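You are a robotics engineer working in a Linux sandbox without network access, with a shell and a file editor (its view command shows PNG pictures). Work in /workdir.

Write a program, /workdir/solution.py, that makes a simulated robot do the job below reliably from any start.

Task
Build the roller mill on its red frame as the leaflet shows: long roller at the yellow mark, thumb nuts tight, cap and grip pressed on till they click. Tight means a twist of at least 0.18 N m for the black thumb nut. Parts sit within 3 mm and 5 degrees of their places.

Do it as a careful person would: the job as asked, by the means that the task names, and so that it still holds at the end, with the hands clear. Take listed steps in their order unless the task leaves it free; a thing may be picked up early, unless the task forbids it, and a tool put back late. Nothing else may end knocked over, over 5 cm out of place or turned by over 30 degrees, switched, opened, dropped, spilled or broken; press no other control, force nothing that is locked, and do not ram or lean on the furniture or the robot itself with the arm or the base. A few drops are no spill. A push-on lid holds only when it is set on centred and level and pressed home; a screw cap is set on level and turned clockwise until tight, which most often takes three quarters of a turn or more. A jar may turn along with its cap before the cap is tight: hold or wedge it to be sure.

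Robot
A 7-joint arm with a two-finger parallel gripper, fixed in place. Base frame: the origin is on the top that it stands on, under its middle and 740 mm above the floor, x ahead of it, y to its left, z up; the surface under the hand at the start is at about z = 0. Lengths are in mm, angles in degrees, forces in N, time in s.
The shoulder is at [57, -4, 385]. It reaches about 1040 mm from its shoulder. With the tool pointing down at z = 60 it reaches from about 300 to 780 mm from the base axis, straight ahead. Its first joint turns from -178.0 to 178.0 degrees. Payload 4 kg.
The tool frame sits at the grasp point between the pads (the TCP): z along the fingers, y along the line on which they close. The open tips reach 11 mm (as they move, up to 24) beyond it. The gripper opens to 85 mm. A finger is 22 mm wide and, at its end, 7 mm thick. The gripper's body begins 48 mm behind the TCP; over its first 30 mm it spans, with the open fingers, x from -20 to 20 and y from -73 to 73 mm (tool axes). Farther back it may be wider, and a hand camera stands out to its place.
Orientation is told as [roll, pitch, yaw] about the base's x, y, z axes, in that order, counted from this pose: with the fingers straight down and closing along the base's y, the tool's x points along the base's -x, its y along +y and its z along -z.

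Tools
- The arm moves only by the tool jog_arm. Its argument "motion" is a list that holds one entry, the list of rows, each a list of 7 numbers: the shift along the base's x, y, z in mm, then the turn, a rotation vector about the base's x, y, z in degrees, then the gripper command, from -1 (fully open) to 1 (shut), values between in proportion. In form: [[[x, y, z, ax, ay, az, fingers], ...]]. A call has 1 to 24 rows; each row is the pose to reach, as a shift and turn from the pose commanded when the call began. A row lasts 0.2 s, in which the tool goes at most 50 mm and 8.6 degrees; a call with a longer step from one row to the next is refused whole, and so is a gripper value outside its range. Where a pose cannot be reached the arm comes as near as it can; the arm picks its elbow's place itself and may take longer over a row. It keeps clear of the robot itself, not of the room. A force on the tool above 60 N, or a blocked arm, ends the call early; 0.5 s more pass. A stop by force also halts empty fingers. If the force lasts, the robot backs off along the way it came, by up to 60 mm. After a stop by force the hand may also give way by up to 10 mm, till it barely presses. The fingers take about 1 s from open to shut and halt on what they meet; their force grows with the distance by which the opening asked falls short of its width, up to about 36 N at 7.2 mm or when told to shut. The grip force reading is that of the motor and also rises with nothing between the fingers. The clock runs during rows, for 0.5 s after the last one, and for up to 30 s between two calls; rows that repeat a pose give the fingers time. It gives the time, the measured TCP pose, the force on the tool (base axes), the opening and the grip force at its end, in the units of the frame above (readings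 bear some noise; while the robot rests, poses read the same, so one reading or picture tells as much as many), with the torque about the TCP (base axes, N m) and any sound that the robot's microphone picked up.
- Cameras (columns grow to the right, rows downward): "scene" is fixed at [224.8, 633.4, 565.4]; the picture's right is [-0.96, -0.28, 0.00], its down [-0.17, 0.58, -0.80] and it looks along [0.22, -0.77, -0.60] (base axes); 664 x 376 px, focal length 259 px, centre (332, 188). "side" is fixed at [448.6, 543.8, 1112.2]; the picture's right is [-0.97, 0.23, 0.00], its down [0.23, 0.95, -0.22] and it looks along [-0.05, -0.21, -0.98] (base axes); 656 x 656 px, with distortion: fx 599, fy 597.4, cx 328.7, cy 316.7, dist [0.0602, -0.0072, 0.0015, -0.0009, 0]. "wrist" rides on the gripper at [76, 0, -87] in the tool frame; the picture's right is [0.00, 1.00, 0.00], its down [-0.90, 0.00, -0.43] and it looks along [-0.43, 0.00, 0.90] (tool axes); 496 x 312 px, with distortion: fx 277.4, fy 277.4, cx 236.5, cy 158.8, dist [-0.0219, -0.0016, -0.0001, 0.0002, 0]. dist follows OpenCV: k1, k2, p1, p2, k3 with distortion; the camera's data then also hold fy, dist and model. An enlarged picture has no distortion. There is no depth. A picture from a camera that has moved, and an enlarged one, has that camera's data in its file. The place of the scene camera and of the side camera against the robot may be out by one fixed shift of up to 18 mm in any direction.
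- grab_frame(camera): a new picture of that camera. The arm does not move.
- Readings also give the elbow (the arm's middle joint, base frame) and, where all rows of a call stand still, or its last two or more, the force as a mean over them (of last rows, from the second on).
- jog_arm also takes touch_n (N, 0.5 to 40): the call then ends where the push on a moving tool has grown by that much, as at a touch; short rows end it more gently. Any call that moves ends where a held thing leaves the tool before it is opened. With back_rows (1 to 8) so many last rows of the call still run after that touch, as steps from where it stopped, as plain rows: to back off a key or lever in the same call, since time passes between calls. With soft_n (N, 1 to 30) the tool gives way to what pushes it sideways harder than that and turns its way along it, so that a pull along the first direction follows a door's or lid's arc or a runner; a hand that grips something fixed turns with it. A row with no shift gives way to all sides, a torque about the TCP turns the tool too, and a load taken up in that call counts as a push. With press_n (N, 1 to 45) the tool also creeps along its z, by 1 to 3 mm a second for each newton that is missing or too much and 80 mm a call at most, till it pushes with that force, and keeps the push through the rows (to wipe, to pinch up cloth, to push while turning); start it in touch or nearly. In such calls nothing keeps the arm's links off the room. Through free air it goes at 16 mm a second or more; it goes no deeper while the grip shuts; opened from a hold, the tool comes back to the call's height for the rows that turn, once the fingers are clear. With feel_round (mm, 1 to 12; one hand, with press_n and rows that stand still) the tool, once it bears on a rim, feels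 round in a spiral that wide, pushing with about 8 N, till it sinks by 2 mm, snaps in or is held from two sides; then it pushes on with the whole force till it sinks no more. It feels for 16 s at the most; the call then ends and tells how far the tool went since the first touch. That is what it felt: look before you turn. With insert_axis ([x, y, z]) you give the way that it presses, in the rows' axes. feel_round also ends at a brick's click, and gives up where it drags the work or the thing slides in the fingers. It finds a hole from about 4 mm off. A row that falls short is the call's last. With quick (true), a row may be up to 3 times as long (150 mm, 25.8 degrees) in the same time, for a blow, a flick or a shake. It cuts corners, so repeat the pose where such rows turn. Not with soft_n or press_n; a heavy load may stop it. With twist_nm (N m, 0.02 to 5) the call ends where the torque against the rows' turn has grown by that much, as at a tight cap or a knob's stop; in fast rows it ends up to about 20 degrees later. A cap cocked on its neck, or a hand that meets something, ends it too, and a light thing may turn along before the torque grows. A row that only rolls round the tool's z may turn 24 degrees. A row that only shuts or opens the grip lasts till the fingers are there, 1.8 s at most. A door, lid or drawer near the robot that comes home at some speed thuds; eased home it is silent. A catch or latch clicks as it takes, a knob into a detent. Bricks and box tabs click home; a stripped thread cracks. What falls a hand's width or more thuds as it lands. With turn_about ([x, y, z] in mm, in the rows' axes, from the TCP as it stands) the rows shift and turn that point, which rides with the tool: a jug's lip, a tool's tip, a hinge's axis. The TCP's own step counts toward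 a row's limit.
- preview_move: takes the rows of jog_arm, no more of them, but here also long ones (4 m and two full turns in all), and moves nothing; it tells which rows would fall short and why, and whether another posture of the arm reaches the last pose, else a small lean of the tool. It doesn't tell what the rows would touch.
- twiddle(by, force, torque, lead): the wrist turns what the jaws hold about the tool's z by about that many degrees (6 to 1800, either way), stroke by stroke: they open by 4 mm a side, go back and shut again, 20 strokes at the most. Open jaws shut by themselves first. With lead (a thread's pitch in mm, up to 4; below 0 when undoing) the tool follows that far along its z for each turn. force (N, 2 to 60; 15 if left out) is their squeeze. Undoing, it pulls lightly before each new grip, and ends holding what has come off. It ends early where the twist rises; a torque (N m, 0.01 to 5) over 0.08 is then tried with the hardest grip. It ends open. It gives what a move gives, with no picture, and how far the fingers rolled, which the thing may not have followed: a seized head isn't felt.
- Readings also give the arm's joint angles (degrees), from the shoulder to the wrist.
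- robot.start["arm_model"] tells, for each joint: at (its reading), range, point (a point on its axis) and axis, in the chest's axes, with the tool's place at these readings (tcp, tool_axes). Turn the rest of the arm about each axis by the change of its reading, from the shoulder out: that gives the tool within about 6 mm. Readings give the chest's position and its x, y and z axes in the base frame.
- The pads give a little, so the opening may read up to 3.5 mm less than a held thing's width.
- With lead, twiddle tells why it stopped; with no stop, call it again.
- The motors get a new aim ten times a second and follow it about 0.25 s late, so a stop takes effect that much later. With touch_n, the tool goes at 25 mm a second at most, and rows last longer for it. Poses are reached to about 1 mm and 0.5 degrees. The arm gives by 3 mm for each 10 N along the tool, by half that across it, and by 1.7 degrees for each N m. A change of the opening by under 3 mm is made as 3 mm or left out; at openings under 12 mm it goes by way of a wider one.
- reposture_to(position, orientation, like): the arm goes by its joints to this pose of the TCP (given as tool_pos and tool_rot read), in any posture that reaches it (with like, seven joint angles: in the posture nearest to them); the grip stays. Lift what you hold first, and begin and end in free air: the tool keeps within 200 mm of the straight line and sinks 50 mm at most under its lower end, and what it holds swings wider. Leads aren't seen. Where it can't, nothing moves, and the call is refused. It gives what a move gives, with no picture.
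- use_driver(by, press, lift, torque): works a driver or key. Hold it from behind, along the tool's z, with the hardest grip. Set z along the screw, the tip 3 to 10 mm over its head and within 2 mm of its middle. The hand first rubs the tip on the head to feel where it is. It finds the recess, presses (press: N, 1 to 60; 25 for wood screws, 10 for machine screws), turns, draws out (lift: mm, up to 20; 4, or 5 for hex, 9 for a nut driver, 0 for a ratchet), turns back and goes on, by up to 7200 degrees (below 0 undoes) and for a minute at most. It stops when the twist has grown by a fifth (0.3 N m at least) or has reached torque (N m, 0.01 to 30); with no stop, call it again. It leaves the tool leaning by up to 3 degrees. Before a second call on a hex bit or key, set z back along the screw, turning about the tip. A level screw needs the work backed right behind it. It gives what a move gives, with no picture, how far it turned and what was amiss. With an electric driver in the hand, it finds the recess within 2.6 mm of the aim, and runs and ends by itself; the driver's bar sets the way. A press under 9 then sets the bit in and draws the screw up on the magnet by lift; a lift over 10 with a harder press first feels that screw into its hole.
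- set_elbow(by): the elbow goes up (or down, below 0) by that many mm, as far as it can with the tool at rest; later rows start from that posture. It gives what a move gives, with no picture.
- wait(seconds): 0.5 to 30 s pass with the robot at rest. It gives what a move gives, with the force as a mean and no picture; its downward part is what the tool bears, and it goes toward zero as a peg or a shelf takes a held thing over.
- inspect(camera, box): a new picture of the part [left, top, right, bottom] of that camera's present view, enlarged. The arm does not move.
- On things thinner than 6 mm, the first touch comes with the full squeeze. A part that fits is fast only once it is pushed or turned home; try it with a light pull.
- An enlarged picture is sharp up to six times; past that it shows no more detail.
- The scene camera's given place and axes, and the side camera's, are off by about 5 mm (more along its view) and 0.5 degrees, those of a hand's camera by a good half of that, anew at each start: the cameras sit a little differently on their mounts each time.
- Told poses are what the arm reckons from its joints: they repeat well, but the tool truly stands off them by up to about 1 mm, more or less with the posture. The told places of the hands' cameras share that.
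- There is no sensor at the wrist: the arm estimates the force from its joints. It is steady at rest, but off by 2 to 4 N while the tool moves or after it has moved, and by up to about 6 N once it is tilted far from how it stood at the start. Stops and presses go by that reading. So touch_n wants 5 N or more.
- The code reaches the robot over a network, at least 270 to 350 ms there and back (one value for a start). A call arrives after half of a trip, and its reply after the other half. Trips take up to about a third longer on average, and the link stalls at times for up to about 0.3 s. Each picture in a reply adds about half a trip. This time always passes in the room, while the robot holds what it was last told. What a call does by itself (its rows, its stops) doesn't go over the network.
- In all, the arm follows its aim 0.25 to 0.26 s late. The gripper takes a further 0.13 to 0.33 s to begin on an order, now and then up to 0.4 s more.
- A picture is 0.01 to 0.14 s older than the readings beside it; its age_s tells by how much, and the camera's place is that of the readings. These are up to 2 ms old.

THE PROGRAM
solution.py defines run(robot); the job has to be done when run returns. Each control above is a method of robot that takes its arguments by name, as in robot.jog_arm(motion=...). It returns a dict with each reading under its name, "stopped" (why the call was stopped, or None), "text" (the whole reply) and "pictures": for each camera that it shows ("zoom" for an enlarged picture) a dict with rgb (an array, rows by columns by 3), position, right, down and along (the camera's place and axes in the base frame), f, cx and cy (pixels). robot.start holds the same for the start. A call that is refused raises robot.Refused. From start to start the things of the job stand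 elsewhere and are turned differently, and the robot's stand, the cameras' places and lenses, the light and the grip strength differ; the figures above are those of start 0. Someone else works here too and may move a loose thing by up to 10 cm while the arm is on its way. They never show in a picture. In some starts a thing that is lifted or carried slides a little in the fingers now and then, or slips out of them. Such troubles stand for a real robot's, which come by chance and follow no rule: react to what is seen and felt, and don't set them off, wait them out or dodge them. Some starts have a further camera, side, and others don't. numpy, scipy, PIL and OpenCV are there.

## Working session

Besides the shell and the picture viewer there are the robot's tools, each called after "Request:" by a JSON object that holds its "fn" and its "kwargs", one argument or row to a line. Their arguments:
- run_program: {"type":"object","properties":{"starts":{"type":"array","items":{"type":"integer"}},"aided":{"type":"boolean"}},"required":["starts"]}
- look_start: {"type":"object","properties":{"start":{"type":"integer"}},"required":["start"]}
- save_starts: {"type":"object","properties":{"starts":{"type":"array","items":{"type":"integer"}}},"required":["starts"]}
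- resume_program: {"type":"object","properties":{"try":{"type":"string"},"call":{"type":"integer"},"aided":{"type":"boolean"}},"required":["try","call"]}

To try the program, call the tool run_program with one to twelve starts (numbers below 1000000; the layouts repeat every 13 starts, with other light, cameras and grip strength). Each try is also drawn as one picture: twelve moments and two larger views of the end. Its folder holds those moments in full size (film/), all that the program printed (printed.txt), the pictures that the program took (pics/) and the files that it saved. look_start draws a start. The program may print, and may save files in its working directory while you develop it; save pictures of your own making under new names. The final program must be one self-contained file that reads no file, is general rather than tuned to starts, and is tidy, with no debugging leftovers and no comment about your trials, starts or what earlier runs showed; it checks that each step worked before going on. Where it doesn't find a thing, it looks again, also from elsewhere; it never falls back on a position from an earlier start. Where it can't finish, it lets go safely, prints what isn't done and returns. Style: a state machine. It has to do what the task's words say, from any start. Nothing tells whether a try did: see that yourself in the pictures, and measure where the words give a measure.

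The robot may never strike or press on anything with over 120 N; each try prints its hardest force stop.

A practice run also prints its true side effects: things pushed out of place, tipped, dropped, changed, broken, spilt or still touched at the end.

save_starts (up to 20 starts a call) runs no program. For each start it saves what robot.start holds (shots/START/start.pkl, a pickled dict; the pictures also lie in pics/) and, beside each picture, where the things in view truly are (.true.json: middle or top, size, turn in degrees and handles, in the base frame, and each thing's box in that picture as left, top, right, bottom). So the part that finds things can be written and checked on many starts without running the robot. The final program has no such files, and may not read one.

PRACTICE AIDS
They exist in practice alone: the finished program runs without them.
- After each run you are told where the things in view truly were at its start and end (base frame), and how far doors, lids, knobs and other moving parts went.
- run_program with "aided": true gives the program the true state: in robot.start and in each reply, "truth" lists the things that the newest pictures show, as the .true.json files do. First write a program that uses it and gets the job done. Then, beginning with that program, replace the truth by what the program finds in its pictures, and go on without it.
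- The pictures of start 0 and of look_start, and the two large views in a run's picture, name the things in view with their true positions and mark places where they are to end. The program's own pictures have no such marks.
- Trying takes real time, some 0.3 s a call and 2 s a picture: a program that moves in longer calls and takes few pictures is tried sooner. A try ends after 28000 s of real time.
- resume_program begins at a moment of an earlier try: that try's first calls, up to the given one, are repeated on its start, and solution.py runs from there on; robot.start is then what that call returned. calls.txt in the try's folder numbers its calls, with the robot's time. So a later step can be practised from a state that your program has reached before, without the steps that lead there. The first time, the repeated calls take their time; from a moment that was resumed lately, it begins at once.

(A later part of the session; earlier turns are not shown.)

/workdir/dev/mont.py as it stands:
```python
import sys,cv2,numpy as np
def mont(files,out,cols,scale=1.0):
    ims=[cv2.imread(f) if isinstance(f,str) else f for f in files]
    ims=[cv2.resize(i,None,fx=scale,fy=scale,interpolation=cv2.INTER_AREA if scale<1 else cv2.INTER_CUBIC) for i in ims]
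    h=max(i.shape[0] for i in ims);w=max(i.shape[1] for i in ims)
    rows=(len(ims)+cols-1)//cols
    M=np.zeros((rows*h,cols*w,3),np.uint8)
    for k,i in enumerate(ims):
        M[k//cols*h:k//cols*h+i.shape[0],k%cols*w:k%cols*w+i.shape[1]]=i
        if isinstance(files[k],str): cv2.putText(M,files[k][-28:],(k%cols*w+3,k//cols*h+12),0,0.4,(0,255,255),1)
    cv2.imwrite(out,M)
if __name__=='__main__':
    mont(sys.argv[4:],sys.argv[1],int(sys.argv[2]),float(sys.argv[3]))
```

View /workdir/view/a.png

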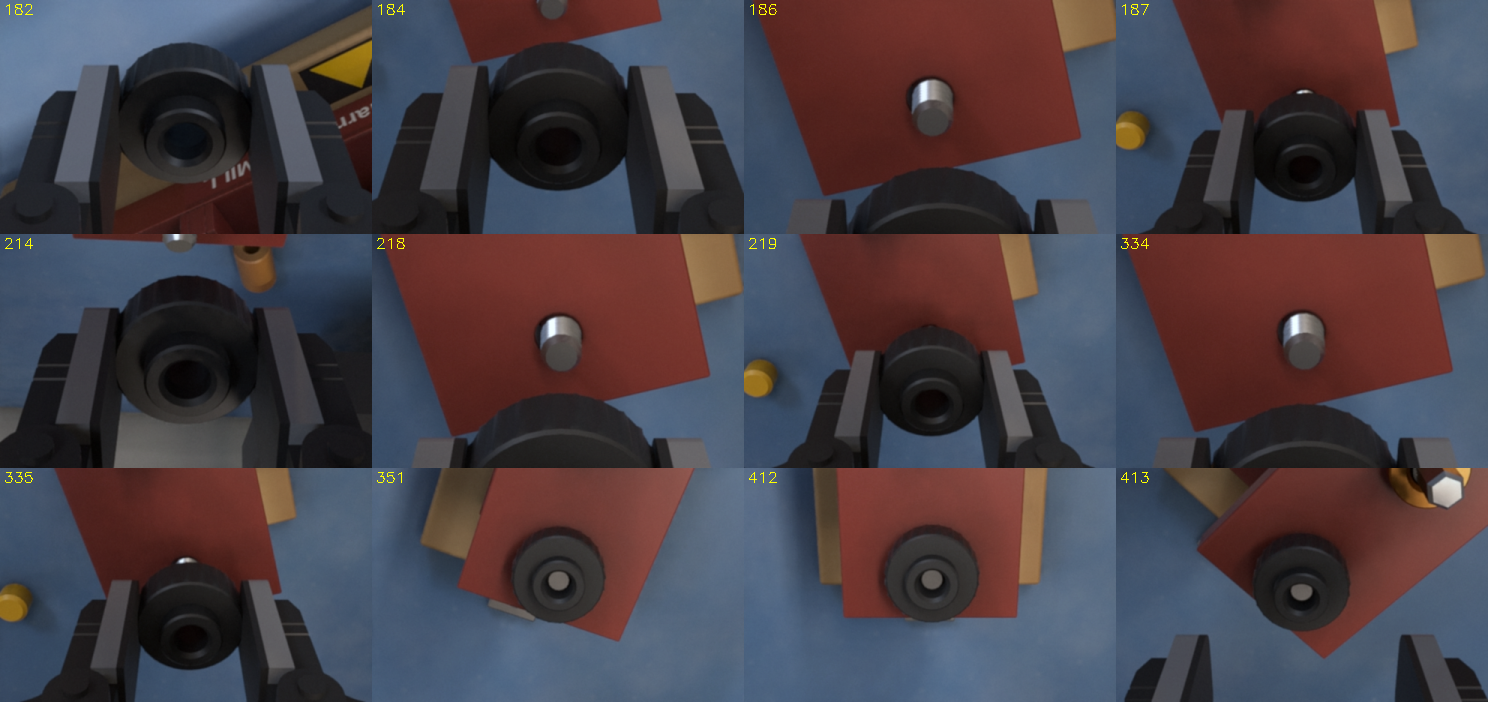

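```bash
cd /workdir && export OMP_NUM_THREADS=1 && sed -n 1,166p src/c_models.py | grep -v "^$" | cut -c1-200; grep -h "upended" -A1 runs/0[2-4]*/log.txt | grep -v "^--" | paste - - | python -c "
import sys,re,collections
import numpy as np
R=collections.defaultdict(list)
for l in sys.stdin:
    m=re.search(r'upended (\S+) as it is (\S+).*refit (\d+) (.*?) match',l)
    if m and float(m[2])>0.3: R[m[4]].append(float(m[1])-float(m[2]))
for k,a in R.items(): print(k,len(a),np.percentile(a,(0,50,90,97,100)).round(2))
"; grep -H "found.* 180.0\| plan .*tilt 1[78]" runs/0[2-4]*/log.txt | grep -v bush | cut -c1-120
```

```text
# ---------------------------------------------------------------- the things of the job
HOLE, SLOT, ROD, CRANK_PIN = 17.0, 41.5, 66.0, 66.3
MARK = [(20.9, 39, 14.3), (17, 43, 14.3), (25, 43, 14.3)]  # points of the yellow mark on the frame
LEAFLET_LEAN = 30
@dataclass(eq=False)
class Kind:
    """A sort of thing. Its z axis is the one that points up in the finished mill."""
    name: str
    shape: Shape
    pinches: tuple = ()  # where the pads may take it: (x, lowest z, highest z, width along y)
    tilts: tuple = (0,)  # the turns about y at which it rests on a level top
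    period: int = 0  # the turn about z after which it looks the same; 0 for a round thing
    rolls: tuple = ()  # the turns about x at which it rests too
    put_at: tuple = (0, 90)  # the tilts at which it may be let go on the table
    reversible: bool = False  # either end may point up
    warm: bool = False  # bronze, wood, yellow or red, rather than grey
    black: bool = False
    balance: float = None  # the height of a heavy thing's centre of mass: held far beside it, the thing swings
    berth: float = 0.0  # the room that the hand always leaves it
    handle: tuple = None  # a round part of it by which it can be fetched from any side: (kind, pose)
    @cached_property
    def corners(self):
        return np.vstack(self.shape.hulls)
    @cached_property
    def middle(self):
        return (self.corners.min(0) + self.corners.max(0)) / 2
    @cached_property
    def size(self):
        return np.ptp(self.corners, axis=0)
    @cached_property
    def rests(self):
        return [self.resting(spin(y=tilt)) for tilt in self.tilts] + [self.resting(spin(x=roll)) for roll in self.rolls]
    def resting(self, turn):
        """Its pose at this turn on a level top, with its middle over the origin."""
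        pose = turn @ shift(*-self.middle)
        return shift(z=-apply(pose, self.corners)[:, 2].min()) @ pose
@dataclass(eq=False)
class Thing:
    kind: Kind
    pose: np.ndarray
    loose: bool = True
    score: float = 1.0  # how sure its finding was
    @property
    def middle(self):
        return apply(self.pose, self.kind.middle)
    @property
    def corners(self):
        return apply(self.pose, self.kind.corners)
    @property
    def tilt(self):
        return tilt_of(self.pose)
    @property
    def upended(self):
        return turned_about(self.pose, self.middle, spin(*180 * self.pose[:3, 1]))
def frame_shape():
    """The frame on its board; the yellow mark lies at +x, +y."""
    shape = Shape(1.5).solid(-110, 110, -50, 50, 0, 14).rectangle(-109.7, 109.7, -49.7, 49.7, 14)
    shape.solid(-83, 83, -28.9, 28.9, 14, 30).rectangle(-83, 83, -28.9, 28.9, 30).solid(-131, 131, -12, 12, 0, 4)
    for side in (-1, 1):
        shape.ring(8.5, 30, side * HOLE).core(4, 30, 125.3, side * ROD).ring(3.05, 126.3, side * ROD)
        x = side * SLOT
        shape.solid(x - 5.7, x + 5.7, -28.3, 28.3, 30, 41.5).rectangle(x - 5.7, x + 5.7, -28.3, 28.3, 41.5)
        shape.rectangle(x - 3.05, x + 3.05, -25.5, 25.5, 41.5)
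    return shape.rectangle(6, 35.8, 31.6, 47.5, 14.3).outline([(20.9, 32.3), (9.2, 46.4), (32.6, 46.4)], 14.3)
def tray_shape():
    shape = Shape(2).solid(-110, 110, -95, 95, 0, 28).rectangle(-110, 110, -95, 95, 28)
    for x in (-80, -25):
        shape.ring(9, 28, x, 60).ring(9, 28, x, 5).ring(6, 28, x, -60)
    for y in (60, 5):
        shape.core(7, 28, 36, 30, y).core(3.4, 36, 43.7, 30, y).core(3.4, 28, 50, 85, y)
    return shape.solid(29, 41, -84, -26, 28, 40).solid(79, 91, -84, -26, 28, 40)
def leaflet_shape():
    """The leaflet's sheet, with z up along it and y toward its reader."""
    shape = Shape(5).solid(-210, 210, -130, 0, 0, 297)
    for x in (-210, 210):
        shape.line((x, 0, 0), (x, 0, 297))
    return shape.line((-210, 0, 0), (210, 0, 0)).line((-210, 0, 297), (210, 0, 297))
def roller_shape(hexagon_top):
    shape = Shape(0.8).cylinder(5, 0, 14).cylinder(16.2, 14, 74, top=1, foot=1).cylinder(5, 74, 100.3)
    return shape.core(4.6, 100.3, hexagon_top)
def shaft_end(hexagon_top):
    """The hexagon of a roller's shaft, which shows how the roller is turned."""
    return Shape(0.4).core(4.2, 100, hexagon_top - 1.1).hexagon(8.66, hexagon_top - 1, 102)
def gear_shape():
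    tooth = [(13.55, -2.8, 0), (19.65, -1.05, 0), (19.65, 1.05, 0), (13.55, 2.8, 0)]
    teeth = np.vstack([apply(spin(z=30 * k), tooth) for k in range(12)])[:, :2]
    shape = Shape(0.6).core(19.6, 0, 8).outline(teeth, 0).outline(teeth, 8).cylinder(9.55, 8, 20)
    for tooth_tip in teeth[norm(teeth) > 19]:
        shape.line((*tooth_tip, 0), (*tooth_tip, 8))
    return shape.hexagon(9.05, 0).hexagon(9.05, 20)
def crank_shape():
    shape = Shape(0.8).cylinder(10.55, 0, 10).cylinder(4, 9, 36, CRANK_PIN, top=0.75).block(7, 75.8, -6.55, 6.55, 0, 8.9)
    hexagon = [heading(30 + 60 * k)[:2] * 5.22 for k in range(6)]
    return shape.outline(hexagon, 0).outline(hexagon, 10)
def with_plate(shape, foot):
    for side, z in product((-1, 1), (foot, foot + 12)):
        shape.ring(8.5, z, side * HOLE).ring(4.7, z, side * ROD)
    return shape.block(-83, 83, -28, 28, foot, foot + 12)
FRAME = Kind("frame", frame_shape(), period=360)
TRAY = Kind("tray", tray_shape(), period=360)
LEAFLET = Kind("leaflet", leaflet_shape(), period=360, berth=6)
BUSH = Kind("bush", Shape(0.6).cylinder(8, 0, 10.5, foot=1).cylinder(11, 10.5, 18, top=0.5).ring(6.55, 18).ring(5.6, 0),
            ((0, 11, 17.6, 22), (0, 1, 10, 16)), (0, 73, 90, 180), warm=True)
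PANEL = Kind("cheek panel", Shape(1.2).block(-2.4, 2.4, -24.9, 24.9, 0, 73.3),
             ((0, 50, 72, 50), (-2.4, 46, 54, 50), (2.4, 46, 54, 50)), (0, 90), 180, rolls=(90,),
             put_at=(90,), reversible=True)
ROLLER_PINCHES = ((0, 77, 112, 10), (0, 37, 59, 32.4))
LONG_ROLLER = Kind("long roller", roller_shape(129).cylinder(3.4, 129, 138, top=0.75), ROLLER_PINCHES, (0, 90), balance=48)
SHORT_ROLLER = Kind("short roller", roller_shape(119).ring(3.6, 119), ROLLER_PINCHES, (0, 90), balance=47)
WASHER = Kind("washer", Shape(0.6).cylinder(11.9, 0, 5).ring(6.1, 5), ((0, 0, 5, 24),), put_at=(0,), reversible=True)
TUBE = Kind("spacer tube", Shape(0.8).cylinder(7.9, 0, 74).ring(4.6, 74).ring(4.6, 0), ((0, 50, 73, 16),), (0, 90),
            reversible=True)
PLATE = Kind("bearing plate", with_plate(Shape(1.2), 0), ((0, 1.5, 12, 56), (-30, 1.5, 12, 56), (30, 1.5, 12, 56)),
             period=180, rolls=(90,), put_at=(0,), reversible=True, warm=True)
NUT = Kind("thumb nut", Shape(0.6).cylinder(9, 0, 4.6).cylinder(14.1, 4.6, 16.2, top=0.5).ring(4.85, 16.2).ring(4.85, 0),
           ((0, 5, 15.6, 28.5),), (0, 90, 180), black=True)
GEAR = Kind("gear", gear_shape(), ((0, 9.5, 20, 19), (0, 0.5, 7.5, 39)), (0, 90, 130, 180), 60, put_at=(0, 60, 90))
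PIN = Kind("crank pin", Shape(0.8).cylinder(4, 9, 36).core(32, 0, 11), ((0, 15, 35, 8),))
CRANK = Kind("crank", crank_shape(), ((24, 1.3, 8.9, 13),), (0, 161), 360, rolls=(90, -90), put_at=(0, 35, 65),
             handle=(PIN, shift(CRANK_PIN)))
CAP = Kind("cap", Shape(0.6).cylinder(9.55, 0, 13.8, top=2).ring(4, 0), ((0, 1.3, 11.6, 19),), (0, 90, 180), warm=True)
GRIP = Kind("grip", Shape(0.7).cylinder(11.05, 0, 40.1, top=3, foot=1).ring(5.3, 0).ring(11.05, 28.1),
            ((0, 12, 36, 22),), (0, 90, 180), warm=True)
MIRRORS = (LONG_ROLLER, SHORT_ROLLER, TUBE)  # their flanks take on the colours round them
PLATED_FRAME = with_plate(frame_shape(), 104)
SHAFT_ENDS = {LONG_ROLLER: shaft_end(130).cylinder(3.4, 130, 138, top=0.75),
              SHORT_ROLLER: shaft_end(119).hexagon(6.65, 119)}
CRANKED_END = Shape(0.5).cylinder(10.55, 120, 130).cylinder(3.4, 130, 138, top=0.75)  # the long roller's, with the crank's hub
TRAY_PLACES = [(WASHER, (30, 60, 36.3)), (WASHER, (30, 5, 36.3)), (TUBE, (85, 60, 28)), (TUBE, (85, 5, 28)),
               (PANEL, (35, -55, 28)), (PANEL, (85, -55, 28))]
# ---------------------------------------------------------------- the robot's own shape
cap 60 [-0.45 -0.2  -0.14 -0.09 -0.06]
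grip 134 [-0.37 -0.22 -0.14 -0.11 -0.09]
thumb nut 151 [-0.41 -0.27 -0.15 -0.09  0.02]
bush 312 [-0.65 -0.48 -0.41 -0.37 -0.25]
gear 106 [-0.65 -0.52 -0.18 -0.1  -0.08]
runs/031_start20/log.txt:[55] found gear [695.78 140.76   9.98] 180.0
runs/031_start20/log.txt:[1101]   plan gear [695.78 140.76   9.98] tilt 180.0 lean 0.0 stage Care(wary=6, room=0.8, air=
runs/031_start27/log.txt:[76] found gear [623.86 109.03  10.01] 180.0
runs/031_start27/log.txt:[972]   plan gear [623.86 109.03  10.01] tilt 180.0 lean 0.0 stage Care(wary=6, room=0.8, air=1
runs/031_start37/log.txt:[60] found gear [679.08  96.57   9.98] 180.0
runs/031_start37/log.txt:[1148]   plan gear [679.08  96.57   9.98] tilt 180.0 lean 0.0 stage Care(wary=6, room=0.8, air=
runs/033_start53/log.txt:[1252]   plan cheek panel [359.27 315.94  40.36] tilt 18.68 lean 18.68 direct Care(wary=6, room
```

```bash
cd /workdir; wc -l src/*; cp -r src /tmp/src_ctx13_a; cat build.sh; ls dev | head -80; ls runs | tail -15
```

```text
   108 src/a_geometry.py
   136 src/b_shape.py
   206 src/c_models.py
   225 src/d_fit.py
    57 src/e_kin.py
   112 src/f_world.py
   247 src/g_arm.py
   414 src/h_find.py
   326 src/i_plan.py
    39 src/j_steps.py
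   161 src/k_mill.py
   457 src/l_job.py
  2488 total
#!/bin/bash
# build.sh [final | extra.py ...]
cd /workdir
if [ "$1" = final ]; then cat src/[a-z]_*.py | grep -v '#D$' > solution.py
else cat src/a_*.py dev/debug.py src/[b-z]_*.py "$@" > solution.py; fi
python -m py_compile solution.py && wc -l solution.py
debug.py
drop.py
fix8.pkl
fix8b.pkl
lay.py
lg
lib.py
m1.py
m10.py
m11.py
m12.py
m13.py
m2.py
m3.py
m4.py
m5.py
m6.py
m7.py
m8.py
m9.py
meas.py
mont.py
ov.py
ov2.py
p1.py
p2.py
p3.py
q1.py
q2.py
q3.py
q4.py
q5.py
res.py
s1.py
show.py
stop.py
sub.py
t1.py
t2.py
t3.py
t4.py
t5.py
tr.sh
x0.py
x1.py
x2.py
x3.py
x4.py
x5.py
y1.py
y2.py
y3.py
y4.py
y5.py
y6.py
y7.py
z1.py
z10.py
z2.py
z3.py
z4.py
z5.py
z6.py
z7.py
z8.py
z9.py
039_start72
040_start74
041_start74
042_start76
042_start77
042_start78
042_start79
042_start80
042_start81
042_start82
042_start83
042_start84
042_start85
042_start86
042_start87
```

```bash
cd /workdir; cat src/g_*; cat src/e_*
```

```text
# ---------------------------------------------------------------- the arm

DOWN = np.diag([-1.0, 1.0, -1.0])
WIDE_OPEN = 85.0
EASY_RADIUS = 480.0
GIVE = 0.3  # mm along the tool for each newton


class Trouble(Exception):
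    """Something did not go as planned; the state machine takes stock and goes on."""


def hand_turn(yaw, lean=0.0):
    """The tool pointing down, leant about the line on which the fingers close; above 0 the camera sinks."""
    return spin(z=yaw) @ spin(y=-lean) @ rigid(DOWN)


def waypoints(pose, joints):
    """Postures above and round a pose, and toward the middle of the arm's reach, by which a way may lead."""
    inward = unit(pose[:3, 3] * (1, 1, 0)) * (EASY_RADIUS - norm(pose[:2, 3]))
    upright = turned_about(pose, pose[:3, 3], swing(pose[:3, 2], -UP))
    poses = np.array([shift(*inward * share + UP * rise) @ start
                      for start, share, rise in product((pose, upright), (0, 0.3, 1), (25, 60, 110, 170, 250, 350))]
                     + [shift(*heading(way) * far + UP * rise) @ pose
                        for way, (far, rise) in product(range(0, 360, 45), ((45, 0), (45, 30), (45, 110), (95, 15), (140, 60)))])
    return np.vstack([found[np.isfinite(strain)] for found, strain in (postures(poses, swivel) for swivel in (joints[2], 0))])


class Arm:
    def __init__(self, robot, world):
        self.robot, self.world = robot, world
        self.load = None  # the held thing
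        self.hold = None  # its pose in the tool's frame
        self.heard_click = False
        self.read(robot.start)
        self.aim, self.opening = self.pose, self.gap

    def read(self, reply):
        turn = Rotation.from_euler("xyz", reply["tool_rot"], degrees=True).as_matrix()
        self.pose = rigid(turn @ DOWN, reply["tool_pos"])
        self.joints, self.force = np.array(reply["joint angles"]), np.array(reply["wrist_force"])
        self.gap, self.text = reply["finger_gap"], reply["text"]
        self.heard_click |= any(sound in self.text.partition("heard:")[2] for sound in ("click", "snap"))
        self.at_rest = False
        note("   read", reply["t"], self.pose[:3, 3], "F", self.force, "gap", self.gap, reply["stopped"] or "", extra(self.text))  #D
        if self.load:
            self.load.pose = self.pose @ self.hold
        if "left the tool" in (reply["stopped"] or ""):
            self.aim = self.pose
            raise Trouble("the part slipped out of the fingers")
        return reply["stopped"]

    def rest(self):
        """Lets the arm come to rest, so that the readings hold for the next pictures."""
        if not self.at_rest:
            self.read(self.robot.wait(seconds=0.5))
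            self.at_rest = True

    def jog(self, rows, **options):
        fingers_at = float(np.clip(1 - 2 * self.opening / WIDE_OPEN, -1, 1))
        return self.read(self.robot.jog_arm(motion=[[[*map(float, row), fingers_at] for row in rows]], **options))

    def line(self, goal, pace=25.0, **options):
        """Moves straight, by pace mm a row; tells whether it got there."""
        while True:
            start = self.aim
            move = np.r_[goal[:3, 3] - start[:3, 3], rotvec(goal @ inverse(start))]
            count = int(max(norm(move[:3]) / pace, norm(move[3:]) / min(6, pace))) + 1
            rows = np.outer(np.arange(1, min(count, 24) + 1) / count, move)
            stopped = self.jog(rows, **options)
            self.aim = shift(*rows[-1, :3]) @ turned_about(start, start[:3, 3], spin(*rows[-1, 3:]))
            if stopped or norm((self.pose - self.aim)[:3, 3]) > 5 or norm(rotvec(self.pose @ inverse(self.aim))) > 3:
                self.aim = self.pose
                return False
            if count <= 24:
                return True

    def go(self, goal, pace=25.0, **options):
        if not self.line(goal, pace, **options):
            raise Trouble("the hand was stopped on its way")

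    def settle(self, goal):
        """Goes to a pose and takes out the error that the readings still show."""
        self.go(goal, 4, touch_n=12)
        for _ in range(2):
            self.rest()
            note("    settle", (goal - self.pose)[:3, 3], rotvec(goal @ inverse(self.pose)))  #D
            if norm((goal - self.pose)[:3, 3]) > 0.3:
                self.go(goal @ inverse(self.pose) @ self.aim, 0.3)

    def press(self, way, forces):
        """Pushes this way, harder and harder, till a click is heard, and eases off again; tells whether one was."""
        for force in forces:
            if not self.heard_click:
                self.jog(np.zeros((12, 6)), press_n=force, insert_axis=way.tolist())
        self.ease_off()
        return self.heard_click

    def ease_off(self):
        """Takes back what the arm has given under a push."""
        for _ in range(5):
            self.rest()
            along = self.force @ self.pose[:3, 2]
            if along < -3:
                self.jog([[*GIVE * along * self.pose[:3, 2], 0, 0, 0]])
        self.aim = self.pose

    def grip(self, opening):
        self.opening = opening
        self.jog(np.zeros((4, 6)))

    def outline(self):
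        """Points on the hand and its load, in the tool's frame."""
        points = hand_points(round(self.gap))
        return np.vstack([points, apply(self.hold, self.load.kind.shape.skin)]) if self.load else points

    def route(self, pose, joints, margin):
        """The shortest way to a posture that keeps this far from all known things, as a list of postures, or None."""
        world, points = self.world, self.outline()[::2]

        def room(posture, hand):
            placed = apply(hand, points)
            return np.array([world.clearance(placed, (self.load,), table=False), world.link_room(posture),
                             placed[:, 2].min() - world.unknown_below])

        ends = [(room(posture, hand), hand[:3, 3]) for posture, hand in ((self.joints, self.pose), (joints, pose))]

        def free(posture):
            hand = skeleton(posture)[2]
            near_ends = np.min([there - 4 + margin * norm(hand[:3, 3] - at) / 140 for there, at in ends], axis=0)
            return np.all(room(posture, hand) >= np.minimum(margin, near_ends))

        @lru_cache(maxsize=None)
        def clear(a, b):
            between = np.linspace(stops[a], stops[b], int(lengths[a, b] / 2) + 1)[1:-1]
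            return all(map(free, chain(between[4::8], between)))

        stops = np.vstack([waypoints(self.pose, self.joints), waypoints(pose, joints)])
        stops = stops[np.unique(np.rint(stops / 3), return_index=True, axis=0)[1]]
        stops = np.array([self.joints, joints, *filter(free, stops)])
        lengths = norm((stops[:, None] - stops) * (1, 1, 1, 1, 0.6, 0.6, 0.2)) + 6
        for _ in range(800):
            toward = dijkstra(lengths, indices=1, return_predecessors=True)[1]
            path = [0]
            while toward[path[-1]] >= 0:
                path.append(toward[path[-1]])
            if path[-1] != 1:
                break
            blocked = next((leg for leg in zip(path, path[1:]) if not clear(*leg)), None)
            if blocked is None:
                return list(stops[path])
            lengths[blocked] = lengths[blocked[::-1]] = np.inf
        return None

    def travel(self, pose, joints):
        """Goes by the joints to a pose in free air; tells whether it found a way there."""
        route = self.route(pose, joints, FREE_AIR - 4) or self.route(pose, joints, FREE_AIR / 3)
        if not route:
            note("  no route to", pose[:3, 3], joints)  #D
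            return False
        note("  travel", len(route) - 1, "legs to", pose[:3, 3], joints, [skeleton(q)[2][:3, 3].round().tolist() for q in route[1:-1]])  #D
        stops = [q for a, b in zip(route, route[1:]) for q in np.linspace(a, b, int(abs(b - a)[:6].max() / 55) + 2)[1:]]
        return all(self.swing_to(skeleton(stop)[2], stop) for stop in stops[:-1]) and self.swing_to(pose, joints)

    def swing_to(self, pose, joints, splits=2):
        """Moves by the joints, in shorter legs if the robot refuses; a posture that it still refuses is left out of later plans."""
        angles = Rotation.from_matrix(pose[:3, :3] @ DOWN).as_euler("xyz", degrees=True)
        try:
            stopped = self.read(self.robot.reposture_to(position=pose[:3, 3].tolist(), orientation=angles.tolist(),
                                                        like=joints.tolist()))
        except self.robot.Refused:
            note("  REFUSED", self.joints, "->", joints)  #D
            if splits and abs(joints - self.joints)[:6].max() > 20:
                halfway = (self.joints + joints) / 2
                return self.swing_to(skeleton(halfway)[2], halfway, splits - 1) and self.swing_to(pose, joints, splits - 1)
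            self.world.refused.append(joints)
            return False
        self.aim = self.pose if stopped else pose
        if stopped:
            raise Trouble("the arm was stopped on its way")
        return True


# ---------------------------------------------------------------- the hand camera


class Camera:
    def __init__(self, robot, arm):
        self.robot, self.arm = robot, arm
        self.correction = np.eye(4)  # from the told pose of the camera to its true one
        self.lens = View(robot.start["pictures"]["wrist"])
        self.cast = colour_cast(robot.start["pictures"]["wrist"])
        self.mount = inverse(arm.pose) @ self.lens.told

    def on_hand(self):
        return self.mount @ self.correction

    def facing(self):
        return bearing(-self.arm.pose[:3, 0])

    def look(self, points=None, margin=0.0, finest=4.5):
        """A picture of all that the camera sees, or of these points, enlarged to at most so many pixels a mm."""
        self.arm.rest()
        size = self.lens.size
        middle, zoom = size / 2, 1.0
        if points is not None:
            in_camera = apply(inverse(self.arm.pose @ self.on_hand()), np.atleast_2d(points))
            pixels = np.clip(self.lens.pixels(in_camera), 0, size)
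            scale = self.lens.focal / max(in_camera[:, 2].mean(), 60)
            span = np.ptp(pixels, axis=0) + 2 * margin * scale + 1
            middle, zoom = (pixels.min(0) + pixels.max(0)) / 2, np.clip(min(*size / span, finest / scale), 1, 5.95)
        half = size / zoom / 2
        middle = np.clip(middle, half, size - half)
        box = [int(round(edge)) for edge in (*(middle - half), *(middle + half))]
        reply = self.robot.inspect(camera="wrist", box=box)
        view = View(reply["pictures"]["zoom"], self.arm.pose @ self.mount, self.correction, self.cast)
        view.given = View(reply["pictures"]["zoom"]).told  #D
        view.hand = [(fingers(round(self.arm.gap, 1)), self.arm.pose)]
        keep(view, self.arm)  #D
        return view

    def viewpoints(self, target, distance, slant, facing):
        """Poses and postures from which the camera has the target in plain view, best at this slant and facing."""
        world = self.arm.world
        options = list(product(range(0, 360, 20), (-55, -40, -25, -12, 0, 15), (1.0, 1.15, 1.35)))
        poses, costs = [], []
        for yaw, lean, farther in options:
            pose = hand_turn(yaw, lean) @ shift(*-apply(self.mount, (0, -0.1 * distance, distance * farther)))
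            poses.append(shift(*target) @ pose)
            costs.append(abs(abs(lean + 25) - slant) / 12 + 8 * (farther - 1) + (lean < -30)
                         + (0 if facing is None else abs(wrap(yaw - facing)) / 15))
        poses = np.array(poses)
        costs = np.array(costs) + easiness(poses) + norm(rotvec_between(poses, self.arm.pose)) / 180
        around = np.asarray(target) + [(0, 0, 10), (25, 0, 10), (-25, 0, 10), (0, 25, 10), (0, -25, 10)]
        tall = [(thing.kind.shape, thing.pose) for thing in world.things if thing.kind.berth]
        for pose in poses[np.argsort(costs)[:np.isfinite(costs).sum()]]:
            if (not hidden(tall, around, apply(pose, CAMERA_ON_HAND)).any()
                    and world.clearance(apply(pose, self.arm.outline()), (self.arm.load,)) >= FREE_AIR):
                joints = world.posture(pose)
                if joints is not None:
                    yield pose, joints

    def go_see(self, target, distance, slant=0.0, facing=None):
        """Takes the camera to a viewpoint; tells whether there was one."""
        return any(self.arm.travel(*place) for place in islice(self.viewpoints(target, distance, slant, facing), 5))


# ---------------------------------------------------------------- the arm's kinematics

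SHOULDER = np.array([60.0, 0.0, 385.0])
LINKS = (420.8, 314.4, 309.5)
SIDESTEPS = (-11.8, 12.8)  # along the axes of the shoulder and of the elbow
JOINT_LOW = np.array([-115, -22, -175, 10, -175, -117, -175])
JOINT_HIGH = np.array([120, 126, 175, 145, 175, 117, 175])  # the arm stops short of the stand's pole
JOINT_SIGNS = np.array([1, 1, -1, 1, -1, 1, -1])
HALF_TURN = np.diag([-1.0, -1.0, 1.0])


def euler(order, *angles):
    return Rotation.from_euler(order, np.stack(np.broadcast_arrays(*angles), -1), degrees=True).as_matrix()


def sidestep(q1, upper):
    return SIDESTEPS[0] * euler("ZY", q1, 0)[..., 1] + SIDESTEPS[1] * upper[..., 1]


def skeleton(joints):
    """The elbow, the wrist and the tool's pose at these joint angles."""
    q = np.asarray(joints) * JOINT_SIGNS
    upper = euler("ZYZ", *q[:3])
    fore = upper @ euler("YZ", q[3], 0)
    tool = fore @ euler("ZYZ", *q[4:]) @ HALF_TURN
    elbow = SHOULDER + LINKS[0] * upper[:, 2] + sidestep(q[0], upper)
    wrist = elbow + LINKS[1] * fore[:, 2]
    return elbow, wrist, rigid(tool, wrist + LINKS[2] * tool[:, 2])


def postures(poses, swivel):
    """Joint angles for each tool pose with the third joint at swivel, and how awkward they are (inf: out of reach)."""
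    upper, fore, hand = LINKS
    offset = 0
    for _ in range(2 if swivel else 1):
        reach = poses[:, :3, 3] - hand * poses[:, :3, 2] - SHOULDER - offset
        bend = np.arccos(np.clip((norm(reach) ** 2 - upper ** 2 - fore ** 2) / (2 * upper * fore), -1, 1))
        ahead, aside, _ = fore * np.sin(bend) * heading(-swivel)[:, None]
        level = np.sqrt(np.maximum(norm(reach[:, :2]) ** 2 - aside ** 2, 0))
        q1 = wrap(bearing(reach.T) - np.degrees(np.arctan2(aside, level)))
        q2 = np.degrees(np.arctan2(level, reach[:, 2]) - np.arctan2(ahead, upper + fore * np.cos(bend)))
        shoulder = euler("ZYZ", q1, q2, -swivel)
        offset = sidestep(q1, shoulder)
    q4 = np.degrees(bend)
    rest = (shoulder @ euler("YZ", q4, 0)).transpose(0, 2, 1) @ poses[:, :3, :3] @ HALF_TURN
    sign = np.where(rest[:, 0, 2] < -0.2, -1, 1)
    q5 = np.degrees(np.arctan2(-sign * rest[:, 1, 2], sign * rest[:, 0, 2]))
    q6 = sign * np.degrees(np.arccos(np.clip(rest[:, 2, 2], -1, 1)))
    q7 = np.degrees(np.arctan2(-sign * rest[:, 2, 1], -sign * rest[:, 2, 0]))
    joints = np.stack([q1, q2, np.full(len(poses), swivel), q4, q5, q6, q7], 1)
    room = np.minimum(joints - JOINT_LOW, JOINT_HIGH - joints) - (8, 4, 8, 3, 15, 2, 15)
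    strain = (abs(swivel) / 40 + (q5 / 70) ** 2 + (q7 / 110) ** 4 + np.maximum(30 - abs(q6), 0) / 6
              + np.sum(np.maximum(1.5 - room / 10, 0), axis=1))
    clear_of_itself = (level > 60) & (norm(poses[:, :3, 3] - SHOULDER) > 160)
    return joints, np.where((room.min(1) > 0) & clear_of_itself & (abs(q6) > 12), strain, np.inf)
```

```bash
cd /workdir; cat src/f_*; cat dev/lib.py; head -30 runs/042_start86/log.txt | cut -c1-200; cat dev/debug.py
```

```text
# ---------------------------------------------------------------- what is known of the room

FREE_AIR = 18.0  # the room that hand and load keep on their long ways
LINK_RADIUS = 47.0


class World:
    """The things found so far, and the table as far as it has been seen."""

    def __init__(self):
        self.things = [Thing(STAND, np.eye(4), loose=False)]
        self.table = np.zeros((0, 3))  # its outline, anticlockwise
        self.walls = np.zeros((0, 4))
        self.unknown_below = 290.0  # the height under which unseen things may stand
        self.refused = []  # postures
        self.clutter = []  # places where something was seen that is no part of the job
        self.add_table(STAND.corners * (1, 1, 0))

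    def all(self, kind):
        return [thing for thing in self.things if thing.kind is kind]

    def one(self, kind):
        return next(iter(self.all(kind)), None)

    def loose(self, kind=None):
        return [thing for thing in self.things if thing.loose and kind in (None, thing.kind)]

    def tops(self):
        return [thing for kind in (PLATE, FRAME, TRAY) for thing in self.all(kind) if not thing.loose]

    def blockers(self, *skip):
        return [(thing.kind.shape, thing.pose) for thing in self.things if thing not in skip]

    def add_table(self, points):
        """Widens the known table. Behind the frame and at both ends, what lies beyond it counts as wall."""
        points = np.vstack([self.table, points])
        self.table = points[cv2.convexHull(points[:, :2].astype(np.float32), returnPoints=False).ravel()]
        frame = self.one(FRAME)
        if frame:
            along, front = frame.pose[:3, 0] * (1, 1, 0), frame.pose[:3, 1] * (1, 1, 0)
            self.walls = np.array([[*way, -(self.table @ way).min()] for way in (front, along, -along)])

    def inside_table(self, points):
        """How far each point lies within the table's outline."""
        inward = unit(np.cross(UP, np.roll(self.table, -1, axis=0) - self.table))
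        return (np.asarray(points) @ inward.T - np.sum(self.table * inward, axis=1)).min(-1)

    def level(self, point):
        """The height of the table, the tray or the mill under this point."""
        for thing in self.tops():
            tops = [high[2] for low, high in thing.kind.shape.blocks[:2]
                    if np.all(abs(apply(inverse(thing.pose), point)[:2] - (low + high)[:2] / 2) < (high - low)[:2] / 2)]
            if tops:
                return thing.pose[2, 3] + max(tops)
        return 0.0

    def holds_something(self, point):
        return any(thing.kind.shape.distance(apply(inverse(thing.pose), [point]))[0] < 0 for thing in self.things
                   if norm(thing.middle - point) < norm(thing.kind.size))

    def near(self, thing, gap):
        """The other loose things that come closer to a thing than this gap."""
        skin = apply(thing.pose, thing.kind.shape.skin)
        return [other for other in self.loose()
                if other is not thing and other.kind.shape.distance(apply(inverse(other.pose), skin)).min() < gap]

    def bears(self, thing, level):
        """Whether a thing can rest there, at this level, without being inside another one."""
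        under = [self.level(thing.middle + 5 * heading(a)) for a in range(0, 360, 90)]
        return level in under and not self.holds_something(thing.middle) and self.inside_table([thing.middle])[0] > 3

    def clearance(self, points, skip=(), wary=0.0, enough=FREE_AIR, table=True):
        """How far the points stay from everything; wary adds to the berth of what is not firmly placed."""
        columns = np.ascontiguousarray(points.T)
        low, high = columns.min(1), columns.max(1)
        least = min(enough, low[2] - self.unknown_below) if table else enough
        if len(self.walls):
            least = min(least, ((self.walls[:, :3] @ columns).min(1) + self.walls[:, 3]).min() - 9)
        for thing in self.things:
            kind = thing.kind
            berth = kind.berth + (1.5 if thing.loose else 0) + (wary if thing.loose or kind.berth else 0)
            middle, half = thing.middle, abs(thing.pose[:3, :3]) @ kind.size / 2 + max(least + berth, 0)
            if thing not in skip and np.all(middle + half > low) and np.all(middle - half < high):
                near = points[np.all(abs(columns - middle[:, None]) < half[:, None], axis=0)]
                if len(near):
                    least = min(least, kind.shape.distance(apply(inverse(thing.pose), near)).min() - berth)
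        return least

    def link_room(self, joints):
        """How far the arm's links stay from everything."""
        if any(abs(joints - refused)[:4].max() < 10 for refused in self.refused):
            return -LINK_RADIUS
        elbow, wrist, tool = skeleton(joints)
        ends = (SHOULDER, elbow), (elbow, wrist), (wrist, apply(tool, (0, 0, -220)))
        points = np.vstack([np.linspace(a, b, 9)[2:] for a, b in ends])
        return self.clearance(points, enough=LINK_RADIUS + FREE_AIR) - LINK_RADIUS

    def posture(self, *poses):
        """The easiest joint angles for the first pose with which the arm also reaches the others, or None."""
        for swivel in (0, -30, 30, -60, 60, -90, 90):
            joints, strain = postures(np.array(poses), swivel)
            if (np.isfinite(strain).all() and np.all(np.ptp(joints, axis=0) < [70] * 6 + [200])
                    and all(self.link_room(each) >= FREE_AIR - 2 for each in joints)):
                return joints[0]
        return None


def easiness(poses):
    """For each tool pose, the least strain with which the arm reaches it."""
    return np.min([postures(poses, swivel)[1] for swivel in (0, -30, 30, -60, 60, -90, 90)], axis=0)


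import os,sys,glob,pickle
os.environ.setdefault('OMP_NUM_THREADS','1')
sys.path.insert(0,'/workdir/dev')
from mont import mont
_fs=sorted(glob.glob('/workdir/src/[a-z]_*.py'))
import dataclasses
for _f in _fs[:1]+['/workdir/dev/debug.py']+_fs[1:]: exec(compile(open(_f).read(),_f,'exec'))
def note(*a):
    if os.environ.get('V'): print(*[round(float(x),2) if isinstance(x,(float,np.floating)) else x for x in a])
def keep(*a): pass
KINDS={k.name:k for k in list(globals().values()) if isinstance(k,Kind)}
def rundir(n): return sorted(glob.glob(f"/workdir/runs/{int(str(n).split(chr(95))[0]):03d}_start{str(n).split(chr(95))[1] if chr(95) in str(n) else chr(42)}"))[0]
def load(n):
    out=[]
    with open(rundir(n)+'/views.pkl','rb') as f:
        while True:
            try: d=pickle.load(f)
            except EOFError: break
            t=d['told']
            pic=dict(rgb=cv2.imdecode(d['png'],1),right=t[:3,0],down=t[:3,1],along=t[:3,2],position=t[:3,3],f=d['f'],cx=d['c'][0]+.5,cy=d['c'][1]+.5)
            if not out: cast=colour_cast(pic) if int(str(n).split('_')[0])<39 and not os.environ.get('NOCAST') else 0
            v=View(pic,None,inverse(t)@d['pose'],cast)
            v.hand=[(fingers(round(d['gap'],1)),d['hand'])]; v.d=d; v.number=len(out); out.append(v)
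    return out
def world_of(v):
    w=World(); w.things=[Thing(KINDS[n],p,l) for n,p,l in v.d['state']]; w.unknown_below=v.d.get('below',290); w.add_table(v.d.get('table',np.array([[-263,-173,0],[829,-173,0],[829,420,0],[-263,420,0.]]))); return w
def bgr(v): return np.clip(v.rgb,0,255).astype(np.uint8)[...,::-1].copy()
def draw(view,shape,T,sc=1,im=None,col=(0,255,0),blockers=()):
    if im is None: im=cv2.resize(bgr(view),None,fx=sc,fy=sc,interpolation=cv2.INTER_CUBIC)
    _,px,_=seen_edges(view,shape,inverse(view.pose)@T,blockers)
    for u,v in px: cv2.circle(im,(int(((u+.5)*sc-.5)*16),int(((v+.5)*sc-.5)*16)),6,col,-1,cv2.LINE_AA,4)
    return im
def label(im,t): cv2.putText(im,str(t),(3,14),0,0.5,(0,255,255),1); return im

class FakeRobot:
    class Refused(Exception): pass
    def __init__(s,start): s.start=start
def fake(v,start=0):
    rb=FakeRobot(pickle.load(open(f'/workdir/shots/{start}/start.pkl','rb'))); w=world_of(v); arm=Arm(rb,w); cam=Camera(rb,arm)
    arm.pose=arm.aim=v.d['hand']; arm.gap=v.d['gap']; arm.joints=v.d.get('joints',postures(arm.pose[None],0)[0][0]); cam.correction=inverse(v.told)@v.pose
    return rb,w,arm,cam
[0]    read 0.0 [461.   -3.  373.3] F [0. 0. 0.] gap 85.1  
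[0] STATE FIND_ROOM bush at the marked side
[1]    read 1.4 [461.   -3.2 380. ] F [-0.8 -0.2 -0.4] gap 85.1  
[4]   no route to [286.19 202.5  357.19] [ 32.9   -3.1    0.   120.61 -10.75  54.73  52.72]
[5]   no route to [283.87 202.33 357.19] [ 30.59  -0.75   0.   118.38 -13.16  58.77  75.9 ]
[6]   no route to [288.43 201.86 357.19] [ 36.67  -4.71   0.   122.06  -6.02  51.76  26.61]
[7]   no route to [281.75 201.38 357.19] [ 29.84   1.92   0.   115.68 -13.48  63.09  96.36]
[10]   no route to [290.31 200.49 357.19] [ 41.32  -5.24   0.   122.52   0.35  50.72  -1.51]
[10] TROUBLE the frame was not found 
[10] STATE RECOVER bush at the marked side
[12]    read 6.7 [461.   -3.2 380. ] F [-0.8 -0.2 -0.4] gap 85.1  
[12] STATE FIND_ROOM bush at the marked side
[13]    read 7.7 [461.   -3.2 380. ] F [-0.7 -0.2 -0.4] gap 85.1  
[21]   no route to [286.19 202.5  357.19] [ 32.9   -3.1    0.   120.61 -10.75  54.73  52.72]
[22]   no route to [283.87 202.33 357.19] [ 30.59  -0.75   0.   118.38 -13.16  58.77  75.9 ]
[23]   no route to [288.43 201.86 357.19] [ 36.67  -4.71   0.   122.06  -6.02  51.76  26.61]
[24]   no route to [281.75 201.38 357.19] [ 29.84   1.92   0.   115.68 -13.48  63.09  96.36]
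[25]   no route to [290.31 200.49 357.19] [ 41.32  -5.24   0.   122.52   0.35  50.72  -1.51]
[25] TROUBLE the frame was not found 
[25] STATE RECOVER bush at the marked side
[27]    read 13.2 [461.   -3.2 380. ] F [-0.8  0.  -0.3] gap 85.1  
[27] STATE FIND_ROOM bush at the marked side
[28]    read 14.4 [461.   -3.2 380. ] F [-0.6 -0.4 -0.4] gap 85.1  
[41]   no route to [286.19 202.5  357.19] [ 32.9   -3.1    0.   120.61 -10.75  54.73  52.72]
[48]   no route to [283.87 202.33 357.19] [ 30.59  -0.75   0.   118.38 -13.16  58.77  75.9 ]
[52]   no route to [288.43 201.86 357.19] [ 36.67  -4.71   0.   122.06  -6.02  51.76  26.61]
[59]   no route to [281.75 201.38 357.19] [ 29.84   1.92   0.   115.68 -13.48  63.09  96.36]
[67]   no route to [290.31 200.49 357.19] [ 41.32  -5.24   0.   122.52   0.35  50.72  -1.51]
[67] TROUBLE the frame was not found 
[67] STATE RECOVER bush at the marked side
import pickle, time, re
np.set_printoptions(precision=2, suppress=True, linewidth=190)
_LOG = dict(file=None, views=[], t0=time.time())


def note(*a):
    if _LOG["file"] is None:
        _LOG["file"] = open("log.txt", "w")
    print(f"[{time.time() - _LOG['t0']:.0f}]", *[round(float(x), 2) if isinstance(x, (float, np.floating)) else x for x in a], file=_LOG["file"], flush=True)


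def extra(text):
    known = ("t:", "tool_", "wrist_force", "moment", "finger_gap", "grip_force", "joint angles", "elbow", "chest", "joints allow", "mean force", "stopped:", "picture", "zoom")
    return " | ".join(l for l in text.split("\n") if l.strip() and not l.strip().startswith(known))[:400]


def keep(view, arm):
    view.number = len(_LOG["views"])
    _LOG["views"].append(1)
    ok, png = cv2.imencode(".png", np.clip(view.rgb + 0.5, 0, 255).astype(np.uint8))
    state = [(t.kind.name, t.pose, t.loose) for t in arm.world.things]
    with open("views.pkl", "ab") as f:
        pickle.dump(dict(png=png, given=view.given, told=view.told, pose=view.pose, f=view.focal, c=view.centre, gap=arm.gap, hand=arm.pose, state=state,
                         joints=arm.joints, table=arm.world.table, below=arm.world.unknown_below, load=arm.load.kind.name if arm.load else None, hold=arm.hold), f)


def mark(job, state):
    w = job.world
    idx = lambda t: None if t is None or t not in w.things else w.things.index(t)
    d = dict(state=state.name, things=[(t.kind.name, t.pose, t.loose) for t in w.things], table=w.table, below=w.unknown_below,
             steps=[idx(s.thing) for s in job.mill.steps], correction=job.camera.correction, mount=job.camera.mount, cast=job.camera.cast,
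             calls=_LOG.get("calls", 0), lens=_LOG["lens"], step=job.mill.next_step().name if job.mill.next_step() else "",  hand=job.arm.pose, aim=job.arm.aim, opening=job.arm.opening, joints=job.arm.joints, gap=job.arm.gap, focus=job.focus,
             home=job.mill.home, checked=[s.checked for s in job.mill.steps])
    with open("marks.pkl", "ab") as f:
        pickle.dump(d, f)


RESUME = None


class Counted:
    def __init__(self, robot):
        self._robot, self.start, self.Refused = robot, dict(robot.start), robot.Refused
        if RESUME:
            _LOG["calls"] = RESUME["calls"]
            self.start["pictures"] = {"wrist": dict(RESUME["lens"], rgb=np.zeros((312, 496, 3), np.uint8))}
        _LOG["lens"] = {k: v for k, v in self.start["pictures"]["wrist"].items() if k != "rgb"}

    def __getattr__(self, name):
        def call(**kw):
            _LOG["calls"] = _LOG.get("calls", 0) + 1
            return getattr(self._robot, name)(**kw)
        return call


def restore(job, state):
    d = RESUME
    if not d:
        return state
    kinds = {k.name: k for k in globals().values() if isinstance(k, Kind)}
    w = job.world
    w.things = [Thing(kinds[n], p, l) for n, p, l in d["things"]]
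    w.add_table(d["table"])
    w.unknown_below = d["below"]
    for s, i in zip(job.mill.steps, d["steps"]):
        s.thing = None if i is None else w.things[i]
    for s, c in zip(job.mill.steps, d.get("checked", [True] * 99)):
        s.checked = c
    job.mill.home = d.get("home", job.mill.frame.pose if job.mill.frame else None)
    job.camera.correction, job.camera.mount, job.camera.cast, job.focus = d["correction"], d["mount"], d["cast"] if "cast" in d else 1.1 * (d["blue"] - 0.415), d["focus"]
    job.arm.aim, job.arm.opening = d["aim"], d["opening"]
    return State[d["state"]]
```

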